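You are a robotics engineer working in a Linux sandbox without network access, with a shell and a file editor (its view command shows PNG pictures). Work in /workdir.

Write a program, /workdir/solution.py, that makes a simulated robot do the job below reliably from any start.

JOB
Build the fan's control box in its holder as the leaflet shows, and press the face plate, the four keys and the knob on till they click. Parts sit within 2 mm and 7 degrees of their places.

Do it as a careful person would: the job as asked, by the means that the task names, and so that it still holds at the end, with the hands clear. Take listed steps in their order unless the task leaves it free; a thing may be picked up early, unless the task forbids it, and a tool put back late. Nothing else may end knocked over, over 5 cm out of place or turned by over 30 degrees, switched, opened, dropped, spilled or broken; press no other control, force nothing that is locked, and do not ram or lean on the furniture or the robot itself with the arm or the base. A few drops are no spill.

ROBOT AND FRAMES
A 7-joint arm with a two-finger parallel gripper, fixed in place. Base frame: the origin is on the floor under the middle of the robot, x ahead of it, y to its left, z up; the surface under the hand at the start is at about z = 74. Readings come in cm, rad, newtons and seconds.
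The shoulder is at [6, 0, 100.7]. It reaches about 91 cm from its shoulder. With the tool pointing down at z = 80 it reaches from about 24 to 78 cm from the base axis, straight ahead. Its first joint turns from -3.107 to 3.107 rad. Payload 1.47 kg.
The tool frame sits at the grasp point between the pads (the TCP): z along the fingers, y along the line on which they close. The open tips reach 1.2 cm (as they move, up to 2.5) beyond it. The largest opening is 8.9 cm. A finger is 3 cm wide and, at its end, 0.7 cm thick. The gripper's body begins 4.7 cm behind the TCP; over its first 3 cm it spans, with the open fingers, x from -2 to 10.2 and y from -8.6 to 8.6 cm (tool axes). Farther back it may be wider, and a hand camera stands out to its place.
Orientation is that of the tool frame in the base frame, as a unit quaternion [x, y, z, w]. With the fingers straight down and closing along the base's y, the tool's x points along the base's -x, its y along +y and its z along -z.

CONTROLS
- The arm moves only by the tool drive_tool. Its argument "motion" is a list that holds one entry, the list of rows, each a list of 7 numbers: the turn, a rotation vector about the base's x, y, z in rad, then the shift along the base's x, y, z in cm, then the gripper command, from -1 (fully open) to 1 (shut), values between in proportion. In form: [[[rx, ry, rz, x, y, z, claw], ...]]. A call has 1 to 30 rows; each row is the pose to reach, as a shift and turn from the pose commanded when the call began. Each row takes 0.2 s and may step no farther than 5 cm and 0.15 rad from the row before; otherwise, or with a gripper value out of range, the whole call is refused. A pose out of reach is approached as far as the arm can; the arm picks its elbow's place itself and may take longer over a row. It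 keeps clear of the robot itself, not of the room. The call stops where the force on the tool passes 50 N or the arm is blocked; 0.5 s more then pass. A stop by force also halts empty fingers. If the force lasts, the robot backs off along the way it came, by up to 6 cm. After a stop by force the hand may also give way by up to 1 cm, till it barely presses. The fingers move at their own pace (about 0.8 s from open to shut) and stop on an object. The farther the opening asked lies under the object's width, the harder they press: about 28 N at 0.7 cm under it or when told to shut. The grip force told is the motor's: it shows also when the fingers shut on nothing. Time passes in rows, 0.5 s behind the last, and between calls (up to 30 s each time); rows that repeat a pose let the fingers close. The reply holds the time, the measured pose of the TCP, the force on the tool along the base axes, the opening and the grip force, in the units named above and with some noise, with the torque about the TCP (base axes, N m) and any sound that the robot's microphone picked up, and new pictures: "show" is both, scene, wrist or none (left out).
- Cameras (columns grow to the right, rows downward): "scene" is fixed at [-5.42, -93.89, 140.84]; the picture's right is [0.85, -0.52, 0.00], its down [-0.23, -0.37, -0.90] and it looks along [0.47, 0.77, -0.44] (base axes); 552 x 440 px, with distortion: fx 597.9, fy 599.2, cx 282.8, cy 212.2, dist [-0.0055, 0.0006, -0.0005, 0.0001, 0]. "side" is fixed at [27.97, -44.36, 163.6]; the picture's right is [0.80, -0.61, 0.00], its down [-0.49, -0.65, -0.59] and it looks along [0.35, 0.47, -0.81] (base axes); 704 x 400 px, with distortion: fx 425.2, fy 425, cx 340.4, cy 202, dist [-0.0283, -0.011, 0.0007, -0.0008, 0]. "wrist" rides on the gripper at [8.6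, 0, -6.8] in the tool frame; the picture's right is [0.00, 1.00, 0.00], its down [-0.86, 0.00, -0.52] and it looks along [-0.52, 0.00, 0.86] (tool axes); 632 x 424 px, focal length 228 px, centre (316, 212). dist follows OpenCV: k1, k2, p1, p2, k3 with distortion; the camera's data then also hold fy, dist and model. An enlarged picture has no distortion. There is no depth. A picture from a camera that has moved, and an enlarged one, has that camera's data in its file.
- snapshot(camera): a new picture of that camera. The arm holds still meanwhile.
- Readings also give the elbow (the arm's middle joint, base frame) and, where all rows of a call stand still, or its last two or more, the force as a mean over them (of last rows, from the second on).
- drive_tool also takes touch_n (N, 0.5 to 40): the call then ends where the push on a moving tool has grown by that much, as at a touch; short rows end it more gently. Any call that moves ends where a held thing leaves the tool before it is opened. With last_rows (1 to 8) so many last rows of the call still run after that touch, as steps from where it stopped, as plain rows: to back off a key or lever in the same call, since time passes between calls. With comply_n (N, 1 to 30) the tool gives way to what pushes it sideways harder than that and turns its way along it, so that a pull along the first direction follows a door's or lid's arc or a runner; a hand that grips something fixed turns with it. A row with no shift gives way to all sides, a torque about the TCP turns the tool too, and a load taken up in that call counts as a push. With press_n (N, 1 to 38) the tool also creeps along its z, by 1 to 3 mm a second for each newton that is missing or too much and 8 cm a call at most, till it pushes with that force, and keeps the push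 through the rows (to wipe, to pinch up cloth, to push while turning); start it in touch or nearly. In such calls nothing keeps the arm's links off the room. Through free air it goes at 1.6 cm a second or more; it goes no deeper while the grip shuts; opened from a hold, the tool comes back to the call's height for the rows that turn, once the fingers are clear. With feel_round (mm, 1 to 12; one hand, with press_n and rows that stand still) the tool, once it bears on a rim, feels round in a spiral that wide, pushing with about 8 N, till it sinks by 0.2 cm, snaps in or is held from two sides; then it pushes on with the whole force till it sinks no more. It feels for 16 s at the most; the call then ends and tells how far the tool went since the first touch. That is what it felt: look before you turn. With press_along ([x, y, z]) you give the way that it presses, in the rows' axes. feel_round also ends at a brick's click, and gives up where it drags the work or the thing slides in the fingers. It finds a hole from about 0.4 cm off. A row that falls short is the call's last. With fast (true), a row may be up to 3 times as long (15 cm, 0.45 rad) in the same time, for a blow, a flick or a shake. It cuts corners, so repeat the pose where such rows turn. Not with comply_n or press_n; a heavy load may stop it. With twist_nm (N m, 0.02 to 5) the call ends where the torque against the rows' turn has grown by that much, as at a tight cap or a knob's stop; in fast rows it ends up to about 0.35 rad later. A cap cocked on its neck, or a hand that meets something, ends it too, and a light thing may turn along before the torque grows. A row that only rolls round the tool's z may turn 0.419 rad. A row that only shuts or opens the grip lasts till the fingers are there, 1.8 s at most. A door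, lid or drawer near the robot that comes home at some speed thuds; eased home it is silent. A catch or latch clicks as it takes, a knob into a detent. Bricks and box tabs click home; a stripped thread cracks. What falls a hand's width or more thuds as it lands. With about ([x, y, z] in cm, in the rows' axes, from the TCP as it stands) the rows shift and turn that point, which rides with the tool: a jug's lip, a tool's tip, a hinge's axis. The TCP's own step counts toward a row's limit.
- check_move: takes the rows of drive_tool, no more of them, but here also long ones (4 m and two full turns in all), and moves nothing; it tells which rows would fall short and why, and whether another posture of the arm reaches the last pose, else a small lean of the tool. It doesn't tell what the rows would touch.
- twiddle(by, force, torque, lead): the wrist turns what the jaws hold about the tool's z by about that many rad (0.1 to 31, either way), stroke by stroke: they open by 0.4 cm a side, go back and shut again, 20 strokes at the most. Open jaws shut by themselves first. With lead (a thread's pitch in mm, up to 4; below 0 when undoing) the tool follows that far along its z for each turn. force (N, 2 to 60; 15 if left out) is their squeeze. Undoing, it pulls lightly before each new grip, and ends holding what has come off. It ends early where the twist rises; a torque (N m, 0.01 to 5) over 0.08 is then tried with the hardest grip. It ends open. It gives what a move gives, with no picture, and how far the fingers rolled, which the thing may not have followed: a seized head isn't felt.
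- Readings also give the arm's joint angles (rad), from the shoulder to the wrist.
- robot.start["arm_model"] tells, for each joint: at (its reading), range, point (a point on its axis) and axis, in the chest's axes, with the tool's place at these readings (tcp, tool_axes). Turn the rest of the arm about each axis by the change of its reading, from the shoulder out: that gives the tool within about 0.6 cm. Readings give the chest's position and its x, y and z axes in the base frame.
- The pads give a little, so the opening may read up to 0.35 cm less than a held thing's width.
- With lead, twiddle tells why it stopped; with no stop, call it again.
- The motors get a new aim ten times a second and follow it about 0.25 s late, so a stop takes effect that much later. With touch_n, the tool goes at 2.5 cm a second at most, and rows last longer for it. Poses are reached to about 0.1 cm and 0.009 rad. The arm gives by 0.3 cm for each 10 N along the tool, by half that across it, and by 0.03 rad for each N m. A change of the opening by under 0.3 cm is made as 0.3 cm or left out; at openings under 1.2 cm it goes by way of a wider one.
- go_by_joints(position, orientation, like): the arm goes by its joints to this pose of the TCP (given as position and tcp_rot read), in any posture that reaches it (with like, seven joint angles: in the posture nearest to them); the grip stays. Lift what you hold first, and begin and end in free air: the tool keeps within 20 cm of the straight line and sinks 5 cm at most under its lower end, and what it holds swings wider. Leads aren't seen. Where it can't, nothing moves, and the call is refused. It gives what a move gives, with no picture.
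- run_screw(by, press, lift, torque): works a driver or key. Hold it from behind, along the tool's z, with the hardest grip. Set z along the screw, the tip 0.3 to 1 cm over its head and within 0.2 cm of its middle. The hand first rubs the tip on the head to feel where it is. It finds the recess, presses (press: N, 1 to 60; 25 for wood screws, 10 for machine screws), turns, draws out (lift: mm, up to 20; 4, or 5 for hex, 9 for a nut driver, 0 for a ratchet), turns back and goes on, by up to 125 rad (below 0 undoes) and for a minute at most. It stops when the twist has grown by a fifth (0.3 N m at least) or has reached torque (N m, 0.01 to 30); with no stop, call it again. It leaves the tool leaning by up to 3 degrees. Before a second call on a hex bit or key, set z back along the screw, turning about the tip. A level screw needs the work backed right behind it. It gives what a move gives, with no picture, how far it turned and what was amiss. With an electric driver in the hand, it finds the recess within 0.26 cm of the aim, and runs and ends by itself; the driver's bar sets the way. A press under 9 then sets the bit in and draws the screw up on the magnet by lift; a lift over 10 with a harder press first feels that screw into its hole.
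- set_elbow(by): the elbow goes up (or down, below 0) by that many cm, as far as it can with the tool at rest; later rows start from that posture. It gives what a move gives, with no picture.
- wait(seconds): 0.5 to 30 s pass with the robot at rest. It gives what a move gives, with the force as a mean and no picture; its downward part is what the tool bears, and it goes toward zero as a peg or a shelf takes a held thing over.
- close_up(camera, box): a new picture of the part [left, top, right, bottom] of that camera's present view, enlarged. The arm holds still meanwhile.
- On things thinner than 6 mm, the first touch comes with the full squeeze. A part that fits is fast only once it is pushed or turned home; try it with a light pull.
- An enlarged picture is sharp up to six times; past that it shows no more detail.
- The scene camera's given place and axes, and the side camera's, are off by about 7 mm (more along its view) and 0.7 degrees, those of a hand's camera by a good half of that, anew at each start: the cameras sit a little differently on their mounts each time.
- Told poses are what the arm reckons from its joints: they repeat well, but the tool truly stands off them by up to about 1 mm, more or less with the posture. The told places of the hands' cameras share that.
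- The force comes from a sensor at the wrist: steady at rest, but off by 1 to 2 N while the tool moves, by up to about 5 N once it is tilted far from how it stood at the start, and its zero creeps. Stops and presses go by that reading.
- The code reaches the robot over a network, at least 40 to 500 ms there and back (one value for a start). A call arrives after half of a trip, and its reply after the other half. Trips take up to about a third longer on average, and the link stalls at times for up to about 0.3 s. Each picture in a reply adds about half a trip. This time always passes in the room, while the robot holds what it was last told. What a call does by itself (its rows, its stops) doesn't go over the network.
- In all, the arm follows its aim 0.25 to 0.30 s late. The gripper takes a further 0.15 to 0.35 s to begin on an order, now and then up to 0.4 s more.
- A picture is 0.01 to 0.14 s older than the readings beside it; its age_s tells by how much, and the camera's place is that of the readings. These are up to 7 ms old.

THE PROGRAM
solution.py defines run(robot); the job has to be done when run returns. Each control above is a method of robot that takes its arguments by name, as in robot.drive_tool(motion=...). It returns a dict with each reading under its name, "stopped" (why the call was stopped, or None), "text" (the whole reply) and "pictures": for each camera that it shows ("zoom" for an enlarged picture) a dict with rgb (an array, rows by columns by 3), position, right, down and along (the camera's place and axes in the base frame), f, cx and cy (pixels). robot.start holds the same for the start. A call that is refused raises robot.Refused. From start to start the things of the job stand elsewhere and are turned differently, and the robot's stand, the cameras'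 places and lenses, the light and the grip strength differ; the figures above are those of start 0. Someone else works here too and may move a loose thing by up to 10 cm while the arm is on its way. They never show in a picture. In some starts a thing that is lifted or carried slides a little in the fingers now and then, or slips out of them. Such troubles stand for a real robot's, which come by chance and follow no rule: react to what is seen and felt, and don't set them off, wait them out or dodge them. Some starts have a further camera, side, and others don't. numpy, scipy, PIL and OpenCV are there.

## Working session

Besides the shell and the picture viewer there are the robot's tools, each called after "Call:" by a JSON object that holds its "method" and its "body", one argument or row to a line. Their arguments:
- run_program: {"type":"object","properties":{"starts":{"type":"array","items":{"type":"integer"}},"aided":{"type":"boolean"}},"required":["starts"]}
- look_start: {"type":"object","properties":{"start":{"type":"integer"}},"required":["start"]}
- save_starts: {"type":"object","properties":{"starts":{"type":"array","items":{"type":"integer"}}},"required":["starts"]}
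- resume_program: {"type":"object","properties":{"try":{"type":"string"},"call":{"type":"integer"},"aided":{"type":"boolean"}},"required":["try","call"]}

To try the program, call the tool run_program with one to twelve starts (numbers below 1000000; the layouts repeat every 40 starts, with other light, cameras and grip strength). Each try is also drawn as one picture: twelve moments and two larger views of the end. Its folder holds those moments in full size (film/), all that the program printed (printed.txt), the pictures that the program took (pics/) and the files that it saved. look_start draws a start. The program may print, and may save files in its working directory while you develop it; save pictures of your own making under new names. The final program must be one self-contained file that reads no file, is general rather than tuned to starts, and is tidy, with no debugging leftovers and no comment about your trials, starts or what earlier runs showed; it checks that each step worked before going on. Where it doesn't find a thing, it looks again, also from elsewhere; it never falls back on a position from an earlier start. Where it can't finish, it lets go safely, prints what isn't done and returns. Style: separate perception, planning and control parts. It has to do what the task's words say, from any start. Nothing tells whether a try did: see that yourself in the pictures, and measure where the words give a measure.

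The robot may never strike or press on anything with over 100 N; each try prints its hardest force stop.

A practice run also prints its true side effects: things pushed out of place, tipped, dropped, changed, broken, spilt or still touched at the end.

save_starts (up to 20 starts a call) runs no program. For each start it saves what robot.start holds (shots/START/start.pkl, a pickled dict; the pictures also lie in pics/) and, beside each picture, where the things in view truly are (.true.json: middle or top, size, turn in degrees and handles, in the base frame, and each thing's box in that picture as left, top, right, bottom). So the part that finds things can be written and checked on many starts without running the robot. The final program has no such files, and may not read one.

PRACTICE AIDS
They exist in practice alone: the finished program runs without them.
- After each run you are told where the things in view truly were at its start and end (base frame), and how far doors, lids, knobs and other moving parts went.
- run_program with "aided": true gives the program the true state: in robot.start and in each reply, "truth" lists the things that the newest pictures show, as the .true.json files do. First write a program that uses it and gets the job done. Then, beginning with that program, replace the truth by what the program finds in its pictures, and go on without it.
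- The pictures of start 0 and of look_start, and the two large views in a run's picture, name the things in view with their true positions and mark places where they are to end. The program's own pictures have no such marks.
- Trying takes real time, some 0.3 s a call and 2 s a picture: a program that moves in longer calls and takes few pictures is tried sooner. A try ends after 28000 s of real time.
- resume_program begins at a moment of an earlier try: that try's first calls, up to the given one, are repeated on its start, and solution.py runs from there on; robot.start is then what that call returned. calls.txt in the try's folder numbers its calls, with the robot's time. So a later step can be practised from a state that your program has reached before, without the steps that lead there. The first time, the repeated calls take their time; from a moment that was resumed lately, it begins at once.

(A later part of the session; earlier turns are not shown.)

```bash
cd /workdir; cat src/10_geometry.py; cat src/00*.py 2>/dev/null
```

```text
"""Builds the fan control box in its holder, in the order of the leaflet.

The file has five parts: geometry and part models, perception, planning, control, and the job.
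Lengths are in cm, angles in rad, poses are 4 x 4 matrices.  A part's own frame has its origin in
the middle of its underside, z up and x along its length (in the box: towards the timer).
"""
import copy
from dataclasses import dataclass, replace
from functools import lru_cache
from itertools import product

import cv2
import numpy as np
from scipy.optimize import linprog
from scipy.spatial.transform import Rotation

# ======================================================================================
# Geometry and part models
# ======================================================================================

DEG = np.pi / 180
UP = np.array([0.0, 0.0, 1.0])
inv = np.linalg.inv


def shift(x=0.0, y=0.0, z=0.0):
    pose = np.eye(4)
    pose[:3, 3] = x, y, z
    return pose


def turn(x=0.0, y=0.0, z=0.0):
    """The pose of a rotation vector."""
    pose = np.eye(4)
    pose[:3, :3] = cv2.Rodrigues(np.array([x, y, z], float))[0]
    return pose


def place(x, y, z, yaw):
    return shift(x, y, z) @ turn(z=yaw)


def apply(pose, points):
    return np.asarray(points, float) @ pose[:3, :3].T + pose[:3, 3]


def nudged(pose, step, pivot):
    """The pose shifted by step[:3] and turned by step[3:] about a point of its own."""
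    centre = apply(pose, pivot)
    return shift(*(centre + step[:3])) @ turn(*step[3:]) @ shift(*-centre) @ pose


def rotation_of(pose):
    return Rotation.from_matrix(pose[:3, :3]).as_rotvec()


def yaw_of(pose):
    return np.arctan2(pose[1, 0], pose[0, 0])


def tilt_of(pose):
    return np.arccos(np.clip(pose[2, 2], -1, 1))


def wrap(angle, period=2 * np.pi):
    return (angle + period / 2) % period - period / 2


def ramp(value, zero, one):
    return np.clip((value - zero) / (one - zero), 0, 1)


def corners(low, high):
    return np.array([[x, y, z] for x in (low[0], high[0]) for y in (low[1], high[1])
                     for z in (low[2], high[2])], float)


class Shape:
    """A rigid thing: the edges that a camera sees of it and the convex solids that it fills."""

    def __init__(self):
        self.lines = []       # sharp edges, as pairs of points
        self.cylinders = []   # upright cylinders, whose outline depends on the viewpoint
        self.cushions = []    # boxes with rounded edges, likewise
        self.solids = []      # rows (nx, ny, nz, d): inside is n . p <= d
        self.bounds = []      # (low, high) corners of each solid

    def line(self, start, end):
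        self.lines.append((start, end))

    def loop(self, points, trim=0.0):
        points = np.array(points, float)
        for start, end in zip(points, np.roll(points, -1, 0)):
            cut = (end - start) / np.linalg.norm(end - start) * trim
            self.line(start + cut, end - cut)

    def rect(self, x, y, z, length, width, trim=0.0):
        self.loop([(x + i * length / 2, y + j * width / 2, z)
                   for i, j in ((-1, -1), (1, -1), (1, 1), (-1, 1))], trim)

    def circle(self, x, y, z, radius):
        angles = np.linspace(0, 2 * np.pi, 32 if radius > 1 else 16, endpoint=False)
        radius *= 1 + (np.pi / len(angles)) ** 2 / 3
        self.loop([(x + radius * np.cos(a), y + radius * np.sin(a), z) for a in angles])

    def solid(self, x, y, bottom, top, length, width):
        low = np.array([x - length / 2, y - width / 2, bottom])
        high = np.array([x + length / 2, y + width / 2, top])
        self.solids.append(np.column_stack([np.vstack([np.eye(3), -np.eye(3)]), np.r_[high, -low]]))
        self.bounds.append((low, high))

    def walls(self, x, y, bottom, top, length, width, thickness):
        for side in (-1, 1):
            self.solid(x + side * (length - thickness) / 2, y, bottom, top, thickness, width)
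            self.solid(x, y + side * (width - thickness) / 2, bottom, top, length, thickness)

    def box(self, x, y, bottom, top, length, width, trim=0.0):
        """A box with sharp edges, or with rounded upright corners if trim is given."""
        self.rect(x, y, bottom, length, width, trim)
        self.rect(x, y, top, length, width, trim)
        self.solid(x, y, bottom, top, length, width)
        if not trim:
            for corner in corners(*self.bounds[-1])[::2]:
                self.line(corner, corner + (top - bottom) * UP)

    def cushion(self, bottom, top, length, width, radius):
        self.cushions.append((np.array([0, 0, (bottom + top) / 2]),
                              np.array([length, width, top - bottom]) / 2 - radius, radius))
        gap = 0.35 * radius
        self.solid(0, 0, bottom + gap, top - gap, length - 2 * gap, width - 2 * gap)
        self.bounds[-1] = (np.array([-length / 2, -width / 2, bottom]), np.array([length / 2, width / 2, top]))

    def cylinder(self, bottom, top, radius):
        self.circle(0, 0, bottom, radius)
        self.circle(0, 0, top, radius)
        self.cylinders.append((bottom, top, radius))
        sides = [(np.cos(a), np.sin(a), 0, 0.98 * radius) for a in np.arange(16) * np.pi / 8]
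        self.solids.append(np.array(sides + [(0, 0, 1, top), (0, 0, -1, -bottom)]))
        self.bounds.append((np.array([-radius, -radius, bottom]), np.array([radius, radius, top])))

    def done(self):
        self.lines = np.array(self.lines, float).reshape(-1, 2, 3)
        self.low = np.min([low for low, _ in self.bounds], 0)
        self.high = np.max([high for _, high in self.bounds], 0)
        self.size = self.high - self.low
        self.middle = (self.low + self.high) / 2
        self.corners = corners(self.low, self.high)
        return self

    def edges(self, eye):
        """All edges as seen from eye (in the shape's frame), hidden ones included."""
        outline = []
        for bottom, top, radius in self.cylinders:
            distance = np.hypot(eye[0], eye[1])
            if distance > radius:
                for side in (-1, 1):
                    angle = np.arctan2(eye[1], eye[0]) + side * np.arccos(radius / distance)
                    x, y = radius * np.cos(angle), radius * np.sin(angle)
                    outline.append(((x, y, bottom), (x, y, top)))
        for centre, half, radius in self.cushions:
            for axis in range(3):
                along, first, second = np.roll(np.eye(3), -axis, 0)
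                for a, b in ((first, second), (first, -second), (-first, second), (-first, -second)):
                    middle = centre + (a + b) * half
                    if (a @ (eye - middle)) * (b @ (eye - middle)) < 0:
                        out = a * abs(b @ (eye - middle)) + b * abs(a @ (eye - middle))
                        middle = middle + radius * out / np.linalg.norm(out)
                        outline.append((middle - along * half, middle + along * half))
        return np.concatenate([self.lines, np.array(outline, float).reshape(-1, 2, 3)])

    def hides(self, eye, points):
        """Which of the points lie behind one of the solids, seen from eye."""
        hidden = np.zeros(len(points), bool)
        rays = points - eye
        for faces in self.solids:
            slope = rays @ faces[:, :3].T
            slope[np.abs(slope) < 1e-9] = 1e-9
            reach = (faces[:, 3] - 0.005 - faces[:, :3] @ eye) / slope
            enter = np.where(slope < 0, reach, 0).max(1)
            leave = np.where(slope > 0, reach, 1).min(1)
            hidden |= np.maximum(enter, 0) < np.minimum(leave, 1)
        return hidden

    def distance(self, points):
        """Signed distance of the points from the solids (never more than the true one)."""
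        nearest = np.full(len(points), np.inf)
        for faces in self.solids:
            beyond = points @ faces[:, :3].T - faces[:, 3]
            gap = beyond.max(1)
            if len(faces) == 6:
                gap = np.where(gap > 0, np.linalg.norm(np.maximum(beyond, 0), axis=1), gap)
            nearest = np.minimum(nearest, gap)
        return nearest

    def skin(self, spacing):
        """Points all over the solids' surfaces; larger solids get them farther apart."""
        points = []
        for low, high in self.bounds:
            step = max(spacing, np.max(high - low) / 14)
            axes = [np.linspace(a, b, int(np.ceil((b - a) / step)) + 1) for a, b in zip(low, high)]
            grid = np.stack(np.meshgrid(*axes), -1).reshape(-1, 3)
            points.append(grid[(np.isclose(grid, low) | np.isclose(grid, high)).any(1)])
        return np.concatenate(points)


# Places in the case's frame.
STEM_X = (0.6, -1.8, -4.2, -6.6)
LAMP_X, TIMER_X = 2.5, 5.8
CONTACT_Y, RAIL_Y = -1.8, 1.75
CASE_FLOOR, CASE_TOP = 0.4, 1.6
HOLDER_FLOOR = 1.0
# Places of the contacts and the rail along their rack, and the depth of its slots.
RACK_CONTACT_X, RACK_RAIL_X, RACK_FLOOR = (-8.5, -5.5, -2.5), 4.8, 0.38


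def case_shape():
    shape = Shape()
    shape.rect(0, 0, 0, 17.6, 5.8)
    shape.rect(0, 0, CASE_TOP, 17.6, 5.8)
    shape.rect(0, 0, CASE_TOP, 17.05, 5.25)
    shape.walls(0, 0, 0, CASE_TOP, 17.6, 5.8, 0.275)
    shape.solid(0, 0, 0, CASE_FLOOR, 17.6, 5.8)
    sockets = [(x, 0, 1.6, 1.562, 1.562, 0.248) for x in STEM_X]
    sockets += [(x, CONTACT_Y, 1.3, 1.682, 0.982, 0.207) for x in STEM_X[:3]]
    sockets += [(-3, RAIL_Y, 1.0, 9.27, 0.89, 0.204)]
    for x, y, top, length, width, wall in sockets:
        shape.rect(x, y, top, length, width, 0.15)
        shape.rect(x, y, top, length - 2 * wall + 0.205, width - 2 * wall + 0.205, 0.15)
        shape.rect(x, y, top - 0.142, length - 2 * wall, width - 2 * wall, 0.1)
        shape.walls(x, y, 0, top - 0.05, length, width, wall - 0.07)
    for x, top, radii in ((LAMP_X, 1.4, (0.718, 0.577)), (TIMER_X, 1.08, (2.533, 2.361))):
        for radius in radii:
            shape.circle(x, 0, top, radius)
    return shape.done()


def holder_shape():
    shape = Shape()
    shape.cushion(0, HOLDER_FLOOR, 21.6, 9.2, 0.15)
    shape.rect(0, 0, 1.78, 19.33, 7.52)
    shape.rect(0, 0, 1.78, 18.01, 6.21)
    shape.rect(0, 0, HOLDER_FLOOR, 19.33, 7.52)
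    shape.rect(0, 0, HOLDER_FLOOR, 17.72, 5.92)
    shape.walls(0, 0, HOLDER_FLOOR, 1.55, 19.33, 7.52, 0.8)
    shape.walls(0, 0, 1.55, 1.78, 19.33, 7.52, 0.655)
    for x in (-10.2, 10.2):
        for y in (-3.8, 3.8):
            shape.circle(x, y, 1.02, 0.37)
    return shape.done()


def plate_shape():
    shape = Shape()
    shape.box(0, 0, 0, 1.7, 17.6, 5.8, 0.25)
    for x in STEM_X:
        shape.rect(x, 0, 1.7, 1.146, 1.146)
    shape.circle(LAMP_X, 0, 1.7, 0.51)
    shape.circle(TIMER_X, 0, 1.7, 0.376)
    return shape.done()


def bar_shape():
    shape = Shape()
    shape.box(0, 0, 0, 0.4, 9.2, 2.0, 0.25)
    for x in STEM_X:
        shape.rect(x + 3, 0, 0.4, 1.24, 1.16)
    return shape.done()


def timer_shape():
    shape = Shape()
    shape.cylinder(0, 2.2, 2.2)
    shape.circle(0, 0, 1.92, 2.2)
    shape.circle(0, 0, 2.3, 2.115)
    shape.cylinder(2.3, 4.0, 0.3)
    shape.circle(0, 0, 4.1, 0.215)
    return shape.done()


def lamp_shape():
    shape = Shape()
    shape.cylinder(0, 3.15, 0.45)
    shape.circle(0, 0, 2.03, 0.45)
    shape.circle(0, 0, 3.4, 0.21)
    shape.solid(0, 0, 3.15, 3.4, 0.3, 0.3)
    return shape.done()


def knob_shape():
    shape = Shape()
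    shape.cylinder(0, 1.3, 1.545)
    shape.circle(0, 0, 1.5, 1.355)
    shape.solid(0, 0, 1.3, 1.5, 1.9, 1.9)
    return shape.done()


def key_shape():
    shape = Shape()
    shape.box(0, 0, 0, 0.9, 1.93, 1.98)
    shape.cushion(0.85, 1.48, 2.0, 2.6, 0.18)
    return shape.done()


def plain_shape(length, width, height, radius, bottom=0.0):
    shape = Shape()
    shape.cushion(bottom, height, length, width, radius)
    return shape.done()


def leaflet_shape():
    """The board leans back from its lower edge, which is the x axis; its foot lies behind it."""
    shape = Shape()
    shape.solid(0, 7, 0, 26.5, 43, 14)
    shape.solids[0] = np.vstack([shape.solids[0], (0, -np.cos(27 * DEG), np.sin(27 * DEG), 0)])
    return shape.done()


SHAPES = {
    'case': case_shape(), 'plate': plate_shape(), 'bar': bar_shape(), 'timer': timer_shape(),
    'lamp': lamp_shape(), 'knob': knob_shape(), 'key': key_shape(),
    'stem': plain_shape(0.98, 0.98, 4.01, 0.1),
    'contact': plain_shape(1.19, 0.51, 2.31, 0.08),
    'rail': plain_shape(8.78, 0.39, 2.3, 0.07),
    'holder': holder_shape(), 'leaflet': leaflet_shape(),
    'contact rack': plain_shape(20.0, 2.6, 1.1, 0.05),
    'spare rack': plain_shape(18.0, 3.0, 1.6, 0.05),
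    'block': plain_shape(8.0, 1.1, 0.87, 0.05),
}
# What shows of the parts that stand in the rack.
RACKED = {'contact': plain_shape(1.19, 0.51, 2.31, 0.08, 0.72), 'rail': plain_shape(8.78, 0.39, 2.3, 0.07, 0.72)}
# The turn about its z after which a part looks and fits the same (0: any turn).
SYMMETRY = {'case': 2 * np.pi, 'plate': 2 * np.pi, 'stem': np.pi / 2, 'timer': 0, 'lamp': 0, 'knob': 0}

TOOL_DOWN = turn(y=np.pi)
CAMERA_IN_TOOL = shift(8.64, 0, -6.74) @ turn(y=-np.arcsin(0.5168)) @ turn(z=np.pi / 2)
WIDEST = 8.89


def tip_reach(gap):
    """How far the finger tips stand beyond the TCP; they swing forward as they close."""
    return np.interp(gap, (0, 1.3, 2.2, 3.6, 4.4, 5.3, 6.2, 7.08, 8.0, 8.89),
                     (2.46, 2.5, 2.5, 2.44, 2.36, 2.22, 2.05, 1.82, 1.54, 1.21))


@lru_cache(maxsize=64)
def hand_shape(gap):
    """Fingers, links, body and camera in the tool frame."""
    shape = Shape()
    tip = tip_reach(gap)
    for side in (-1, 1):
        shape.solid(0, side * (gap / 2 + 0.1), tip - 4.2, tip - 0.1, 2.96, 0.2)
        shape.solid(0, side * (gap / 2 + 0.45), tip - 4.2, tip, 3.2, 0.5)
        shape.solid(0, side * (gap / 2 + 1.05), tip - 4.2, tip - 0.85, 1.7, 0.72)
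        shape.solid(0, side * (gap / 2 + 1.05), -4.7, tip - 3.9, 3.0, 1.7)
        shape.solid(0, side * (gap / 2 + 2.6), -6.5, tip - 5.0, 1.8, 1.6)
        shape.solid(0, side * (gap / 2 + 4.3), -7.5, tip - 6.2, 1.6, 1.8)
    shape.fingers = list(shape.bounds)
    shape.solid(0, 0, -9, -4.7, 5.4, 10.2)
    shape.solid(0, 0, -17, -9, 7.4, 10.2)
    shape.solid(-4.5, 0, -12.8, -8.4, 2.4, 3.6)
    shape.solid(0, 0, -32, -17, 10, 10)
    shape.done()
    camera = Shape()
    camera.solid(9.2, 0, -10.6, -6.8, 3.8, 4.2)
    camera.solid(5.5, 0, -13, -9, 4.0, 2.0)
    shape.body = np.concatenate([shape.skin(0.25), camera.skin(0.7)])
    return shape


def finger_edges(gap):
    """The edges of the fingers that the wrist camera always sees."""
    shape = Shape()
    tip = tip_reach(gap)
    for side in (-1, 1):
        pad, back = side * gap / 2, side * (gap / 2 + 0.7)
        shape.line((1.375, pad + side * 0.2, tip), (1.375, back, tip))
        shape.line((1.59, back, tip - 0.5), (1.59, back, tip - 3.6))
        shape.line((1.2, pad, tip - 0.13), (-1.2, pad, tip - 0.13))
        shape.line((-1.46, pad, tip - 0.5), (-1.46, pad, tip - 3.0))
    shape.bounds.append((np.array([-1.6, -gap / 2, 0]), np.array([1.6, gap / 2, tip])))
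    return shape.done()


@dataclass(eq=False)
class Thing:
    """Something on the table, and what is known about it."""
    kind: str
    tint: str
    pose: np.ndarray = None
    exact: bool = False       # the pose comes from a close look, not just from the survey
    racked: bool = False
    built_in: bool = False

    @property
    def shape(self):
        return SHAPES[self.kind]

    @property
    def visible(self):
        return RACKED[self.kind] if self.racked else self.shape

    @property
    def name(self):
        return f'{self.tint} key' if self.kind == 'key' else self.kind

    @property
    def symmetry(self):
        return SYMMETRY.get(self.kind, np.pi)

    @property
    def centre(self):
        return apply(self.pose, self.shape.middle)
```

```bash
cd /workdir; cat src/20_fitting.py src/30_survey.py
```

```text
# ======================================================================================
# Perception: pictures, and fitting the models to their edges
# ======================================================================================

class View:
    """A picture of the wrist camera.  mount is how the camera sits off its told place."""

    def __init__(self, picture, tool, gap, mount):
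        self.rgb = np.asarray(picture['rgb'])
        self.f = picture['f']
        self.centre = np.array([picture['cx'], picture['cy']])
        self.size = np.array(self.rgb.shape[1::-1])
        self.told = shift(*picture['position'])
        axes = np.column_stack([picture['right'], picture['down'], picture['along']])
        self.told[:3, :3] = Rotation.from_matrix(axes).as_matrix()
        self.tool, self.gap = tool, gap
        self.hand = hand_shape(round(gap, 1))
        self.mount = mount
        self.cache = {}

    @property
    def camera(self):
        return self.told @ self.mount

    def in_hand(self):
        """The same picture, with the tool frame as its world."""
        view = copy.copy(self)
        view.told, view.tool = inv(self.tool) @ self.told, np.eye(4)
        return view

    def pixels(self, points):
        """Where points given in the camera's frame show."""
        return self.centre + self.f * points[..., :2] / np.maximum(points[..., 2:], 0.5)

    def project(self, points):
        return self.pixels(apply(inv(self.camera), points))

    def pixel_size(self, point):
        return max(apply(inv(self.camera), point)[2], 8.0) / self.f

    def gradients(self, blur):
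        if blur not in self.cache:
            tone = cv2.GaussianBlur(np.sqrt(self.rgb.astype(np.float32) + 4), (0, 0), blur)
            gain = blur / 8
            self.cache[blur] = cv2.Sobel(tone, -1, 1, 0, scale=gain), cv2.Sobel(tone, -1, 0, 1, scale=gain)
        return self.cache[blur]

    def edge_maps(self, scale):
        """For eight directions, how clearly each pixel of the shrunk picture lies on such an edge."""
        if ('maps', scale) not in self.cache:
            small = cv2.resize(np.sqrt(self.rgb.astype(np.float32) + 4), None, fx=1 / scale, fy=1 / scale,
                               interpolation=cv2.INTER_AREA)
            small = cv2.GaussianBlur(small, (0, 0), 0.8)
            gx, gy = cv2.Sobel(small, -1, 1, 0, scale=1 / 8), cv2.Sobel(small, -1, 0, 1, scale=1 / 8)
            across = [np.linalg.norm(gx * np.float32(np.cos(a)) + gy * np.float32(np.sin(a)), axis=2)
                      for a in np.arange(8) * np.pi / 8]
            maps = [np.maximum(across[k] - across[(k + 4) % 8], 0) for k in range(8)]
            self.cache['maps', scale] = np.array([m / (m + 0.25) for m in maps])
        return self.cache['maps', scale]


def visible_edges(view, shape, pose, others=(), spacing=5.0):
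    """Points along the shape's visible edges: in its frame, in the picture, their edges' normals and numbers."""
    to_camera = inv(view.camera) @ pose
    eye = inv(to_camera)[:3, 3]
    edges = shape.edges(eye)
    ends = view.pixels(apply(to_camera, edges))
    run = ends[:, 1] - ends[:, 0]
    length = np.linalg.norm(run, axis=1) + 1e-9
    total = np.cumsum(np.minimum(length, 1500))
    marks = np.arange(spacing / 2, total[-1], spacing)
    which = np.searchsorted(total, marks)
    part = ((total[which] - marks) / np.minimum(length, 1500)[which])[:, None]
    points = edges[which, 0] * part + edges[which, 1] * (1 - part)
    normals = run[which][:, ::-1] * (-1, 1) / length[which, None]
    spots = view.pixels(apply(to_camera, points))
    keep = np.flatnonzero(((spots > 4) & (spots < view.size - 5)).all(1))
    keep = keep[~shape.hides(eye, points[keep])]
    if shape is not view.hand:
        others = [(view.hand, view.tool), *others]
    for other, where in others:
        to_other = inv(where) @ pose
        keep = keep[~other.hides(apply(to_other, eye), apply(to_other, points[keep]))]
    return points[keep], spots[keep], normals[keep], which[keep]


def balanced(normals):
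    """Shares for edge points that give the few across a long thing a say against the many along it."""
    bins = np.round(np.arctan2(normals[:, 1], normals[:, 0]) / (np.pi / 8)).astype(int) % 8
    counts = np.bincount(bins, minlength=8)
    shares = (counts + (np.roll(counts, 1) + np.roll(counts, -1)) / 2 + 3)[bins] ** -0.6
    return bins, shares / shares.sum()


@dataclass
class Matches:
    """Model points of one view, with the picture's edges found next to them."""
    view: View
    points: np.ndarray
    spots: np.ndarray
    normals: np.ndarray
    weights: np.ndarray
    shares: np.ndarray      # of all model points, found or not
    clarity: np.ndarray
    tried: int

    def misses(self, to_camera):
        return ((self.view.pixels(apply(to_camera, self.points)) - self.spots) * self.normals).sum(1)


def match_edges(view, shape, pose, others, radius):
    """Looks across each visible model edge, radius pixels either way, for the picture's edge."""
    points, spots, normals, edges = visible_edges(view, shape, pose, others)
    if len(points) == 0:
        return Matches(view, points, spots, normals, *np.zeros((3, 0)), 0)
    steps = np.arange(-radius - 1, radius + 2)
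    grid = (spots[:, None] + steps[:, None] * normals[:, None]).astype(np.float32)
    gx, gy = (cv2.remap(g, grid, None, cv2.INTER_LINEAR) for g in view.gradients(1.1))
    nx, ny = normals[:, 0, None, None], normals[:, 1, None, None]
    across = np.linalg.norm(gx * nx + gy * ny, axis=2)
    along = np.linalg.norm(gx * ny - gy * nx, axis=2)[:, 1:-1]
    here = across[:, 1:-1]
    peaks = (here >= across[:, :-2]) & (here > across[:, 2:]) & (here > 0.07) & (here > 1.5 * along)
    merit = peaks * np.sqrt(here) * np.exp(-2 * (steps[1:-1] / (radius + 1)) ** 2)
    rows, best = np.arange(len(points)), merit.argmax(1)
    left, top, right = (across[rows, best + k] for k in range(3))
    offset = steps[best + 1] + 0.5 * (left - right) / np.minimum(left - 2 * top + right, -1e-9)
    found = merit[rows, best] > 0
    # The points of an edge share their errors, so each edge counts as about one measurement.
    noise = 0.4 + 0.012 / view.pixel_size(apply(pose, shape.middle))
    clarity = np.minimum(top / 0.3, 1)
    weights = clarity * min(1.5 * len(set(edges)), 30) / len(points) / noise ** 2
    return Matches(view, points[found], (spots + offset[:, None] * normals)[found], normals[found],
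                   weights[found], balanced(normals)[1][found], clarity[found], len(points))


def solve(misses, weights, start, sigma, tolerance):
    """Robust least squares for misses(x), with x expected within sigma of zero."""
    base = misses(start)
    slopes = np.column_stack([(misses(start + 1e-5 * axis) - base) / 1e-5 for axis in np.eye(len(start))])
    prior = 1 / np.square(sigma)
    step = np.zeros(len(start))
    for round_ in range(7):
        width = tolerance * (2 if round_ < 2 else 1)
        trust = weights / (1 + ((base + slopes @ step) / width) ** 2) ** 2
        step = -np.linalg.solve(slopes.T @ (slopes * trust[:, None]) + np.diag(prior),
                                slopes.T @ (trust * base) + prior * start)
    return start + step


@dataclass
class Fit:
    pose: np.ndarray
    support: float      # the share of the model's edges that the pictures confirm, in the worst view
    strength: float     # the same over all views, with faint edges counting less


def assess(shape, pose, views, others=()):
    shares, strengths = [], []
    for view in views:
        allowed = 1.0 + 0.02 / view.pixel_size(apply(pose, shape.middle))
        found = match_edges(view, shape, pose, others, int(allowed) + 2)
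        if found.tried >= 12:
            close = np.abs(found.misses(inv(view.camera) @ pose)) < allowed
            shares.append(found.shares[close].sum())
            strengths.append((found.shares * found.clarity)[close].sum())
    return Fit(pose, min(shares, default=0.0), np.mean(strengths or [0.0]))


def refine(shape, pose, views, sigma, others=(), reach=0.15, expected=None):
    """Fits the pose to the edges within reach (cm) of it; sigma is its spread about the expected pose."""
    expected = pose if expected is None else expected
    state = np.r_[apply(pose, shape.middle) - apply(expected, shape.middle), rotation_of(pose @ inv(expected))]
    for share in (1, 0.7, 0.5, 0.3, 0.2, 0.15):
        radii = [int(np.clip(share * reach / view.pixel_size(apply(pose, shape.middle)), 3, 30)) for view in views]
        found = [match_edges(view, shape, pose, others, radius) for view, radius in zip(views, radii)]
        if sum(len(m.points) for m in found) < 8:
            break
        to_cameras = [inv(view.camera) for view in views]

        def misses(x):
            moved = nudged(expected, x, shape.middle)
            return np.concatenate([m.misses(to_camera @ moved) for m, to_camera in zip(found, to_cameras)])

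        tolerance = np.concatenate([np.full(len(m.points), 0.4 * radius) for m, radius in zip(found, radii)])
        state = solve(misses, np.concatenate([m.weights for m in found]), state, sigma, tolerance)
        pose = nudged(expected, state, shape.middle)
    return assess(shape, pose, views, others)


def scan(shape, poses, views, span, others=(), step=0.07, axes=(0, 1)):
    """Slides each pose over a square of +-span along two axes; gives the best of each, best first."""
    line = np.arange(-round(span / step), round(span / step) + 1) * step
    moves = np.stack(np.meshgrid(line, line), -1).reshape(-1, 2)
    directions = np.eye(3)[list(axes)]
    scales = [max(1, int(round(step / view.pixel_size(apply(poses[0], shape.middle))))) for view in views]
    ranked = []
    for pose in poses:
        total, count = np.zeros(len(moves)), 0
        for view, scale in zip(views, scales):
            points, spots, normals, _ = visible_edges(view, shape, pose, others, 3.0 * scale)
            if len(points) < 8:
                continue
            thin = slice(None, None, max(1, len(points) // 120))
            world, spots, normals = apply(pose, points[thin]), spots[thin], normals[thin]
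            slopes = np.stack([(view.project(world + 0.1 * d) - spots) / 0.1 for d in directions], 1)
            maps = view.edge_maps(scale)
            at = ((spots[:, None] + 0.5 + moves @ slopes) / scale).astype(np.int32)
            bins, shares = balanced(normals)
            total += shares @ maps[bins[:, None], np.clip(at[..., 1], 0, maps.shape[1] - 1),
                                   np.clip(at[..., 0], 0, maps.shape[2] - 1)]
            count += 1
        best = total.argmax()
        ranked.append((total[best] / max(count, 1), shift(*(moves[best] @ directions)) @ pose))
    ranked.sort(key=lambda entry: -entry[0])
    return [pose for _, pose in ranked]


# How far a pose may be off what is expected: shifts along x, y, z, then turns about them.
FLAT = np.array([1, 1, 0.003, 0.0005, 0.0005, 0.3])         # it rests squarely at a known height
LEVEL = np.array([1, 1, 0.04, 0.001, 0.001, 0.3])           # the same, allowing for the arm's own error
FREE = np.array([1, 1, 0.3, 0.1, 0.1, 0.3])                 # it may lean on something
UNCALIBRATED = np.array([1, 1, 1, 0.015, 0.015, 0.3])       # the camera's own place is still unknown
GRIPPED = np.array([0.08, 0.04, 0.003, 0.002, 0.002, 0.005])  # in the tool frame: just grasped
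SLID = np.array([0.15, 0.03, 0.15, 0.003, 0.04, 0.005])      # in the tool frame: it may have slid


def calibrate(holder_views, holder_poses, hand_views):
    """The camera's mount and the holder's fit that agree best with all views of holder and fingers."""
    holder = SHAPES['holder']
    start = place(*holder_poses[0][:3, 3], yaw_of(holder_poses[0]))
    sigma = np.array([0.4, 0.4, 1.0, 0.008, 0.008, 0.008, 2, 2, 2, 0.001, 0.001, 0.1])

    def unpack(x):
        return shift(*x[:3]) @ turn(*x[3:6]), nudged(start, x[6:], holder.middle)

    def adjust(state, on_holder, on_hand, tolerances):
        def misses(x):
            mount, pose = unpack(x)
            return np.concatenate([m.misses(inv(m.view.told @ mount) @ pose) for m in on_holder]
                                  + [m.misses(inv(m.view.told @ mount)) for m in on_hand])

        for tolerance in tolerances:
            state = solve(misses, np.concatenate([m.weights for m in on_holder + on_hand]), state, sigma, tolerance)
        for view in holder_views + hand_views:
            view.mount = unpack(state)[0]
        return state

    def fingers(view):
        view = view.in_hand()
        view.hand = finger_edges(view.gap)
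        rough = scan(view.hand, [shift(z=z) for z in np.arange(-3, 4) * 0.1], [view], 0.5, step=0.04)[0]
        options = []
        for gap in view.gap + np.arange(-4, 5) * 0.04:
            view.hand = finger_edges(gap)
            options.append((refine(view.hand, rough, [view], UNCALIBRATED, reach=0.08), view.hand))
        fit, view.hand = max(options, key=lambda option: option[0].strength)
        return match_edges(view, view.hand, fit.pose, (), 2)

    on_holder = [match_edges(view, holder, pose, (), 3) for view, pose in zip(holder_views, holder_poses)]
    state = adjust(np.zeros(12), on_holder, [], (60, 20, 6, 2))
    on_hand = [fingers(view) for view in hand_views]
    state = adjust(state, on_holder, on_hand, (20, 6, 2))
    for _ in range(2):
        state = adjust(state, [match_edges(view, holder, unpack(state)[1], (), 3) for view in holder_views],
                       on_hand, (1.5,))
    mount, pose = unpack(state)
    return mount, assess(holder, pose, holder_views)
# ======================================================================================
# Perception: finding the things on the table by their colour and size
# ======================================================================================

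def chroma(rgb):
    """Per pixel: red and blue against green (as logarithms), and the brightness."""
    smooth = cv2.GaussianBlur(rgb.astype(np.float32), (0, 0), 0.8) + 3
    logs = np.log(smooth)
    return logs[..., 0] - logs[..., 1], logs[..., 2] - logs[..., 1], smooth.max(2)


def table_colour(views):
    """The chroma of the green table top, which serves as the white balance."""
    red, blue, bright = np.concatenate([np.reshape(chroma(view.rgb[::3, ::3]), (3, -1)) for view in views], 1)
    green = (red < -0.06) & (blue < -0.05) & (blue > -0.45) & (bright > 50)
    return np.median(red[green]), np.median(blue[green])


def tints(view, table):
    """For each material, how much each pixel looks like it (0 to 1)."""
    red, blue, bright = chroma(view.rgb)
    red, blue = red - table[0], blue - table[1]

    def near(r, b, inner, outer):
        return ramp(np.hypot(red - r, blue - b), outer, inner)

    green = near(0, 0, 0.08, 0.15)
    lit = bright[green > 0.9]
    level = np.percentile(lit, 60) if len(lit) > 2000 else 125.0
    backdrop = cv2.resize(np.where(green > 0.5, bright, np.minimum(bright, level)), None, fx=0.25, fy=0.25)
    backdrop = cv2.resize(cv2.medianBlur(backdrop.clip(0, 255).astype(np.uint8), 15), tuple(view.size))
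    grey = near(0.18, 0.16, 0.09, 0.15)
    black = np.maximum(ramp(bright / np.maximum(backdrop, 0.4 * level), 0.7, 0.5),
                       grey * ramp(bright / level, 0.85, 0.65)) * near(0.1, 0.1, 0.25, 0.35)
    light = ramp(bright / level, 0.3, 0.5)
    return {
        'table': green * (1 - black),
        'black': black,
        'metal': np.maximum(grey, black),
        'steel': grey * light,
        'white': near(0.19, 0.15, 0.1, 0.16) * ramp(bright / np.maximum(backdrop, 1), 0.9, 1.25),
        'cream': near(0.24, 0.03, 0.08, 0.14) * light,
        'paper': near(0.22, 0.08, 0.12, 0.18) * light,
        'grey': near(0.1, 0.24, 0.07, 0.14) * light,
        'wood': near(0.4, -0.17, 0.12, 0.2),
        'rack': ramp(red, 0.15, 0.25) * ramp(blue, -0.02, -0.1),
        'red': ramp(red, 0.45, 0.7) * ramp(blue, -0.2, -0.05),
        'orange': ramp(red, 0.45, 0.6) * ramp(blue, -0.15, -0.3),
        'yellow': ramp(blue, -0.25, -0.4) * ramp(red, 0.55, 0.42),
        'blue': ramp(blue - red, 0.3, 0.5) * ramp(blue, 0.25, 0.4),
    }


def cover(mask, view, points):
    """Clears the mask where the convex hull of the points shows."""
    local = apply(inv(view.camera), points)
    if (local[:, 2] > 0.5).sum() >= 3:
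        spots = np.clip(view.pixels(local[local[:, 2] > 0.5]), -5000, 5000)
        cv2.fillConvexPoly(mask, cv2.convexHull(spots.astype(np.int32)), 0)


class Survey:
    """Maps of the table from above, merged from several views, and the search for things in them."""

    CELL = 0.25
    XS, YS = np.arange(16, 104, CELL), np.arange(-64, 76, CELL)

    def __init__(self, views, table, table_z, leaflet=None):
        self.views, self.table_z = views, table_z
        self.weights = [self.open_part(view, leaflet) * self.steepness(view) for view in views]
        self.tints = [{tint: (255 * weight * share).astype(np.uint8) for tint, share in tints(view, table).items()}
                      for view, weight in zip(views, self.weights)]
        self.grid = np.stack(np.meshgrid(self.XS, self.YS, [0.0], indexing='ij'), -1)[:, :, 0]
        self.layers = {}
        self.free = self.table_top()
        if leaflet is not None:
            self.claim(SHAPES['leaflet'], leaflet, 0.8)

    @staticmethod
    def steepness(view):
        """How much each pixel counts: the more, the more nearly it looks straight down."""
        spots = np.stack(np.meshgrid(*(np.arange(n) for n in view.size)), -1)
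        rays = np.dstack([(spots - view.centre) / view.f, np.ones(spots.shape[:2])]) @ view.camera[:3, :3].T
        return ((np.minimum(rays[..., 2], 0) ** 2 / (rays ** 2).sum(-1)) ** 2).astype(np.float32)

    @staticmethod
    def open_part(view, leaflet):
        mask = np.ones(view.rgb.shape[:2], np.float32)
        for low, high in view.hand.fingers:
            cover(mask, view, apply(view.tool, corners(low - 0.25, high + 0.25)))
        cover(mask, view, apply(view.tool, corners((-2, -9, -5.5), (2.2, 9, -4.0))))
        if leaflet is not None:
            face = [(x, 0.51 * z, z) for x in (-21.8, 21.8) for z in np.linspace(0, 26.5, 12)]
            cover(mask, view, apply(leaflet, face + [(x, 16, 0) for x in (-21.8, 21.8)]))
        return mask

    def spread(self, pictures, height):
        """The sum of one picture for each view, as they fall on the map at that height."""
        cells = np.array([[0, self.CELL, self.XS[0]], [self.CELL, 0, self.YS[0]], [0, 0, self.table_z + height], [0, 0, 1]])
        total = 0
        for view, picture in zip(self.views, pictures):
            lens = np.array([[view.f, 0, view.centre[0], 0], [0, view.f, view.centre[1], 0], [0, 0, 1, 0]])
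            total += cv2.warpPerspective(picture.astype(np.float32), lens @ inv(view.camera) @ cells,
                                         (len(self.YS), len(self.XS)), flags=cv2.INTER_LINEAR | cv2.WARP_INVERSE_MAP)
        return total

    def layer(self, tint, height):
        if (tint, height) not in self.layers:
            self.layers[tint, height] = (self.spread([maps[tint] for maps in self.tints], height) / 255
                                         / (self.spread(self.weights, height) + 0.01))
        return self.layers[tint, height]

    def table_top(self):
        """The cells that lie well inside the green table top."""
        green = (cv2.GaussianBlur(self.layer('table', 0), (0, 0), 0.5 / self.CELL) > 0.6).astype(np.uint8)
        green = cv2.morphologyEx(green, cv2.MORPH_OPEN, np.ones((9, 9), np.uint8))
        outlines = cv2.findContours(green, cv2.RETR_EXTERNAL, cv2.CHAIN_APPROX_SIMPLE)[0]
        large = [outline for outline in outlines if cv2.contourArea(outline) * self.CELL ** 2 > 150]
        top = np.zeros(green.shape, np.float32)
        if large:
            cv2.fillConvexPoly(top, cv2.convexHull(np.concatenate(large)), 1)
        return cv2.erode(top, np.ones((11, 11), np.uint8))

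    def mean_over(self, layer, length, width, yaw, band=None):
        """The layer's mean over a rectangle (a disc if yaw is None), or over a band round it."""
        half = int((np.hypot(length, width) / 2 + (band[1] if band else 0) * 1.5) / self.CELL) + 1
        x, y = np.mgrid[-half:half + 1, -half:half + 1] * self.CELL
        if yaw is None:
            beyond = np.hypot(x, y) - length / 2
        else:
            c, s = np.cos(yaw), np.sin(yaw)
            beyond = np.maximum(np.abs(x * c + y * s) - length / 2, np.abs(y * c - x * s) - width / 2)
        kernel = (beyond > band[0]) & (beyond <= band[1]) if band else ramp(beyond, self.CELL / 2, -self.CELL / 2)
        return cv2.filter2D(layer, -1, (kernel / kernel.sum()).astype(np.float32))

    def peaks(self, scores, yaws, count, least, apart=(1.5, 1.5)):
        """The best places in score maps, one map for each yaw: a list of (score, pose)."""
        best, which = np.max(scores, 0) * self.free, np.argmax(scores, 0)
        found = []
        while len(found) < count and best.max() > least:
            i, j = np.unravel_index(best.argmax(), best.shape)
            pose = place(self.XS[i], self.YS[j], self.table_z, yaws[which[i, j]] or 0.0)
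            found.append((best[i, j], pose))
            best[(np.abs(apply(inv(pose), self.grid)[..., :2]) < apart).all(-1)] = 0
        return found

    def patches(self, tint, height, length, width=None, count=3, least=0.25):
        """Places of a rectangle (a disc without width) of one tint that ends where it should."""
        layer = self.layer(tint, height)
        yaws = [None] if width is None else list(np.arange(0, 180, 5 if length > 5 else 15) * DEG)
        width = width or length
        scores = [self.mean_over(layer, length, width, yaw) - self.mean_over(layer, length, width, yaw, (0.4, 1.1))
                  for yaw in yaws]
        return self.peaks(scores, yaws, count, least, (max(length, 1.5), max(width, 1.5)))

    def posts(self, count):
        """Places of upright stems: black all the way up, and thin."""
        layers = [self.layer('black', height) for height in (1.3, 2.2, 3.2)]
        inside = np.mean([self.mean_over(layer, 0.7, 0.7, None) for layer in layers], 0)
        around = np.mean([self.mean_over(layer, 1.0, 1.0, None, (0.5, 1.1)) for layer in layers], 0)
        return self.peaks([inside - around], [None], count, 0.25)

    def leaflet(self):
        """The leaflet's pose, from its lower edge: paper behind it, none in front of it or beside it."""
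        paper = self.layer('paper', 0)
        yaws = list(np.arange(-135, -44, 1.5) * DEG)
        scores = []
        for yaw in yaws:
            strip = self.mean_over(paper, 42, 2, yaw)
            behind = np.array([-np.sin(yaw), np.cos(yaw)]) / self.CELL
            front, back = (cv2.warpAffine(strip, np.float32([[1, 0, k * behind[1]], [0, 1, k * behind[0]]]),
                                          strip.shape[::-1]) for k in (1.2, -1.2))
            scores.append(back - front)
        found = self.peaks(scores, yaws, 1, 0.35)
        return found[0][1] if found else None

    def footprint(self, shape, pose, margin):
        local = apply(inv(pose), self.grid + apply(pose, shape.middle)[2] * UP)
        return ((local > shape.low - margin) & (local < shape.high + margin)).all(-1)

    def claim(self, shape, pose, margin=0.3):
        """Rules out a thing's footprint for the searches that follow."""
        self.free[self.footprint(shape, pose, margin)] = 0

    def candidates(self, thing):
        """Likely places of a thing that stands the right way up, best first."""
        length, width, height = thing.shape.size
        if thing.kind == 'stem':
            return self.posts(7)
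        if thing.kind == 'lamp':
            return self.patches('orange', 2.8, 0.8, least=0.15)
        if thing.kind == 'key':
            return self.patches(thing.tint, 1.3, 2.2)
        if thing.symmetry == 0:
            return self.patches('metal', 2.2 if thing.kind == 'timer' else 1.3, length)
        return self.patches(thing.tint, 0.6 if height < 1 else 1.3, length, width, least=0.2)
```

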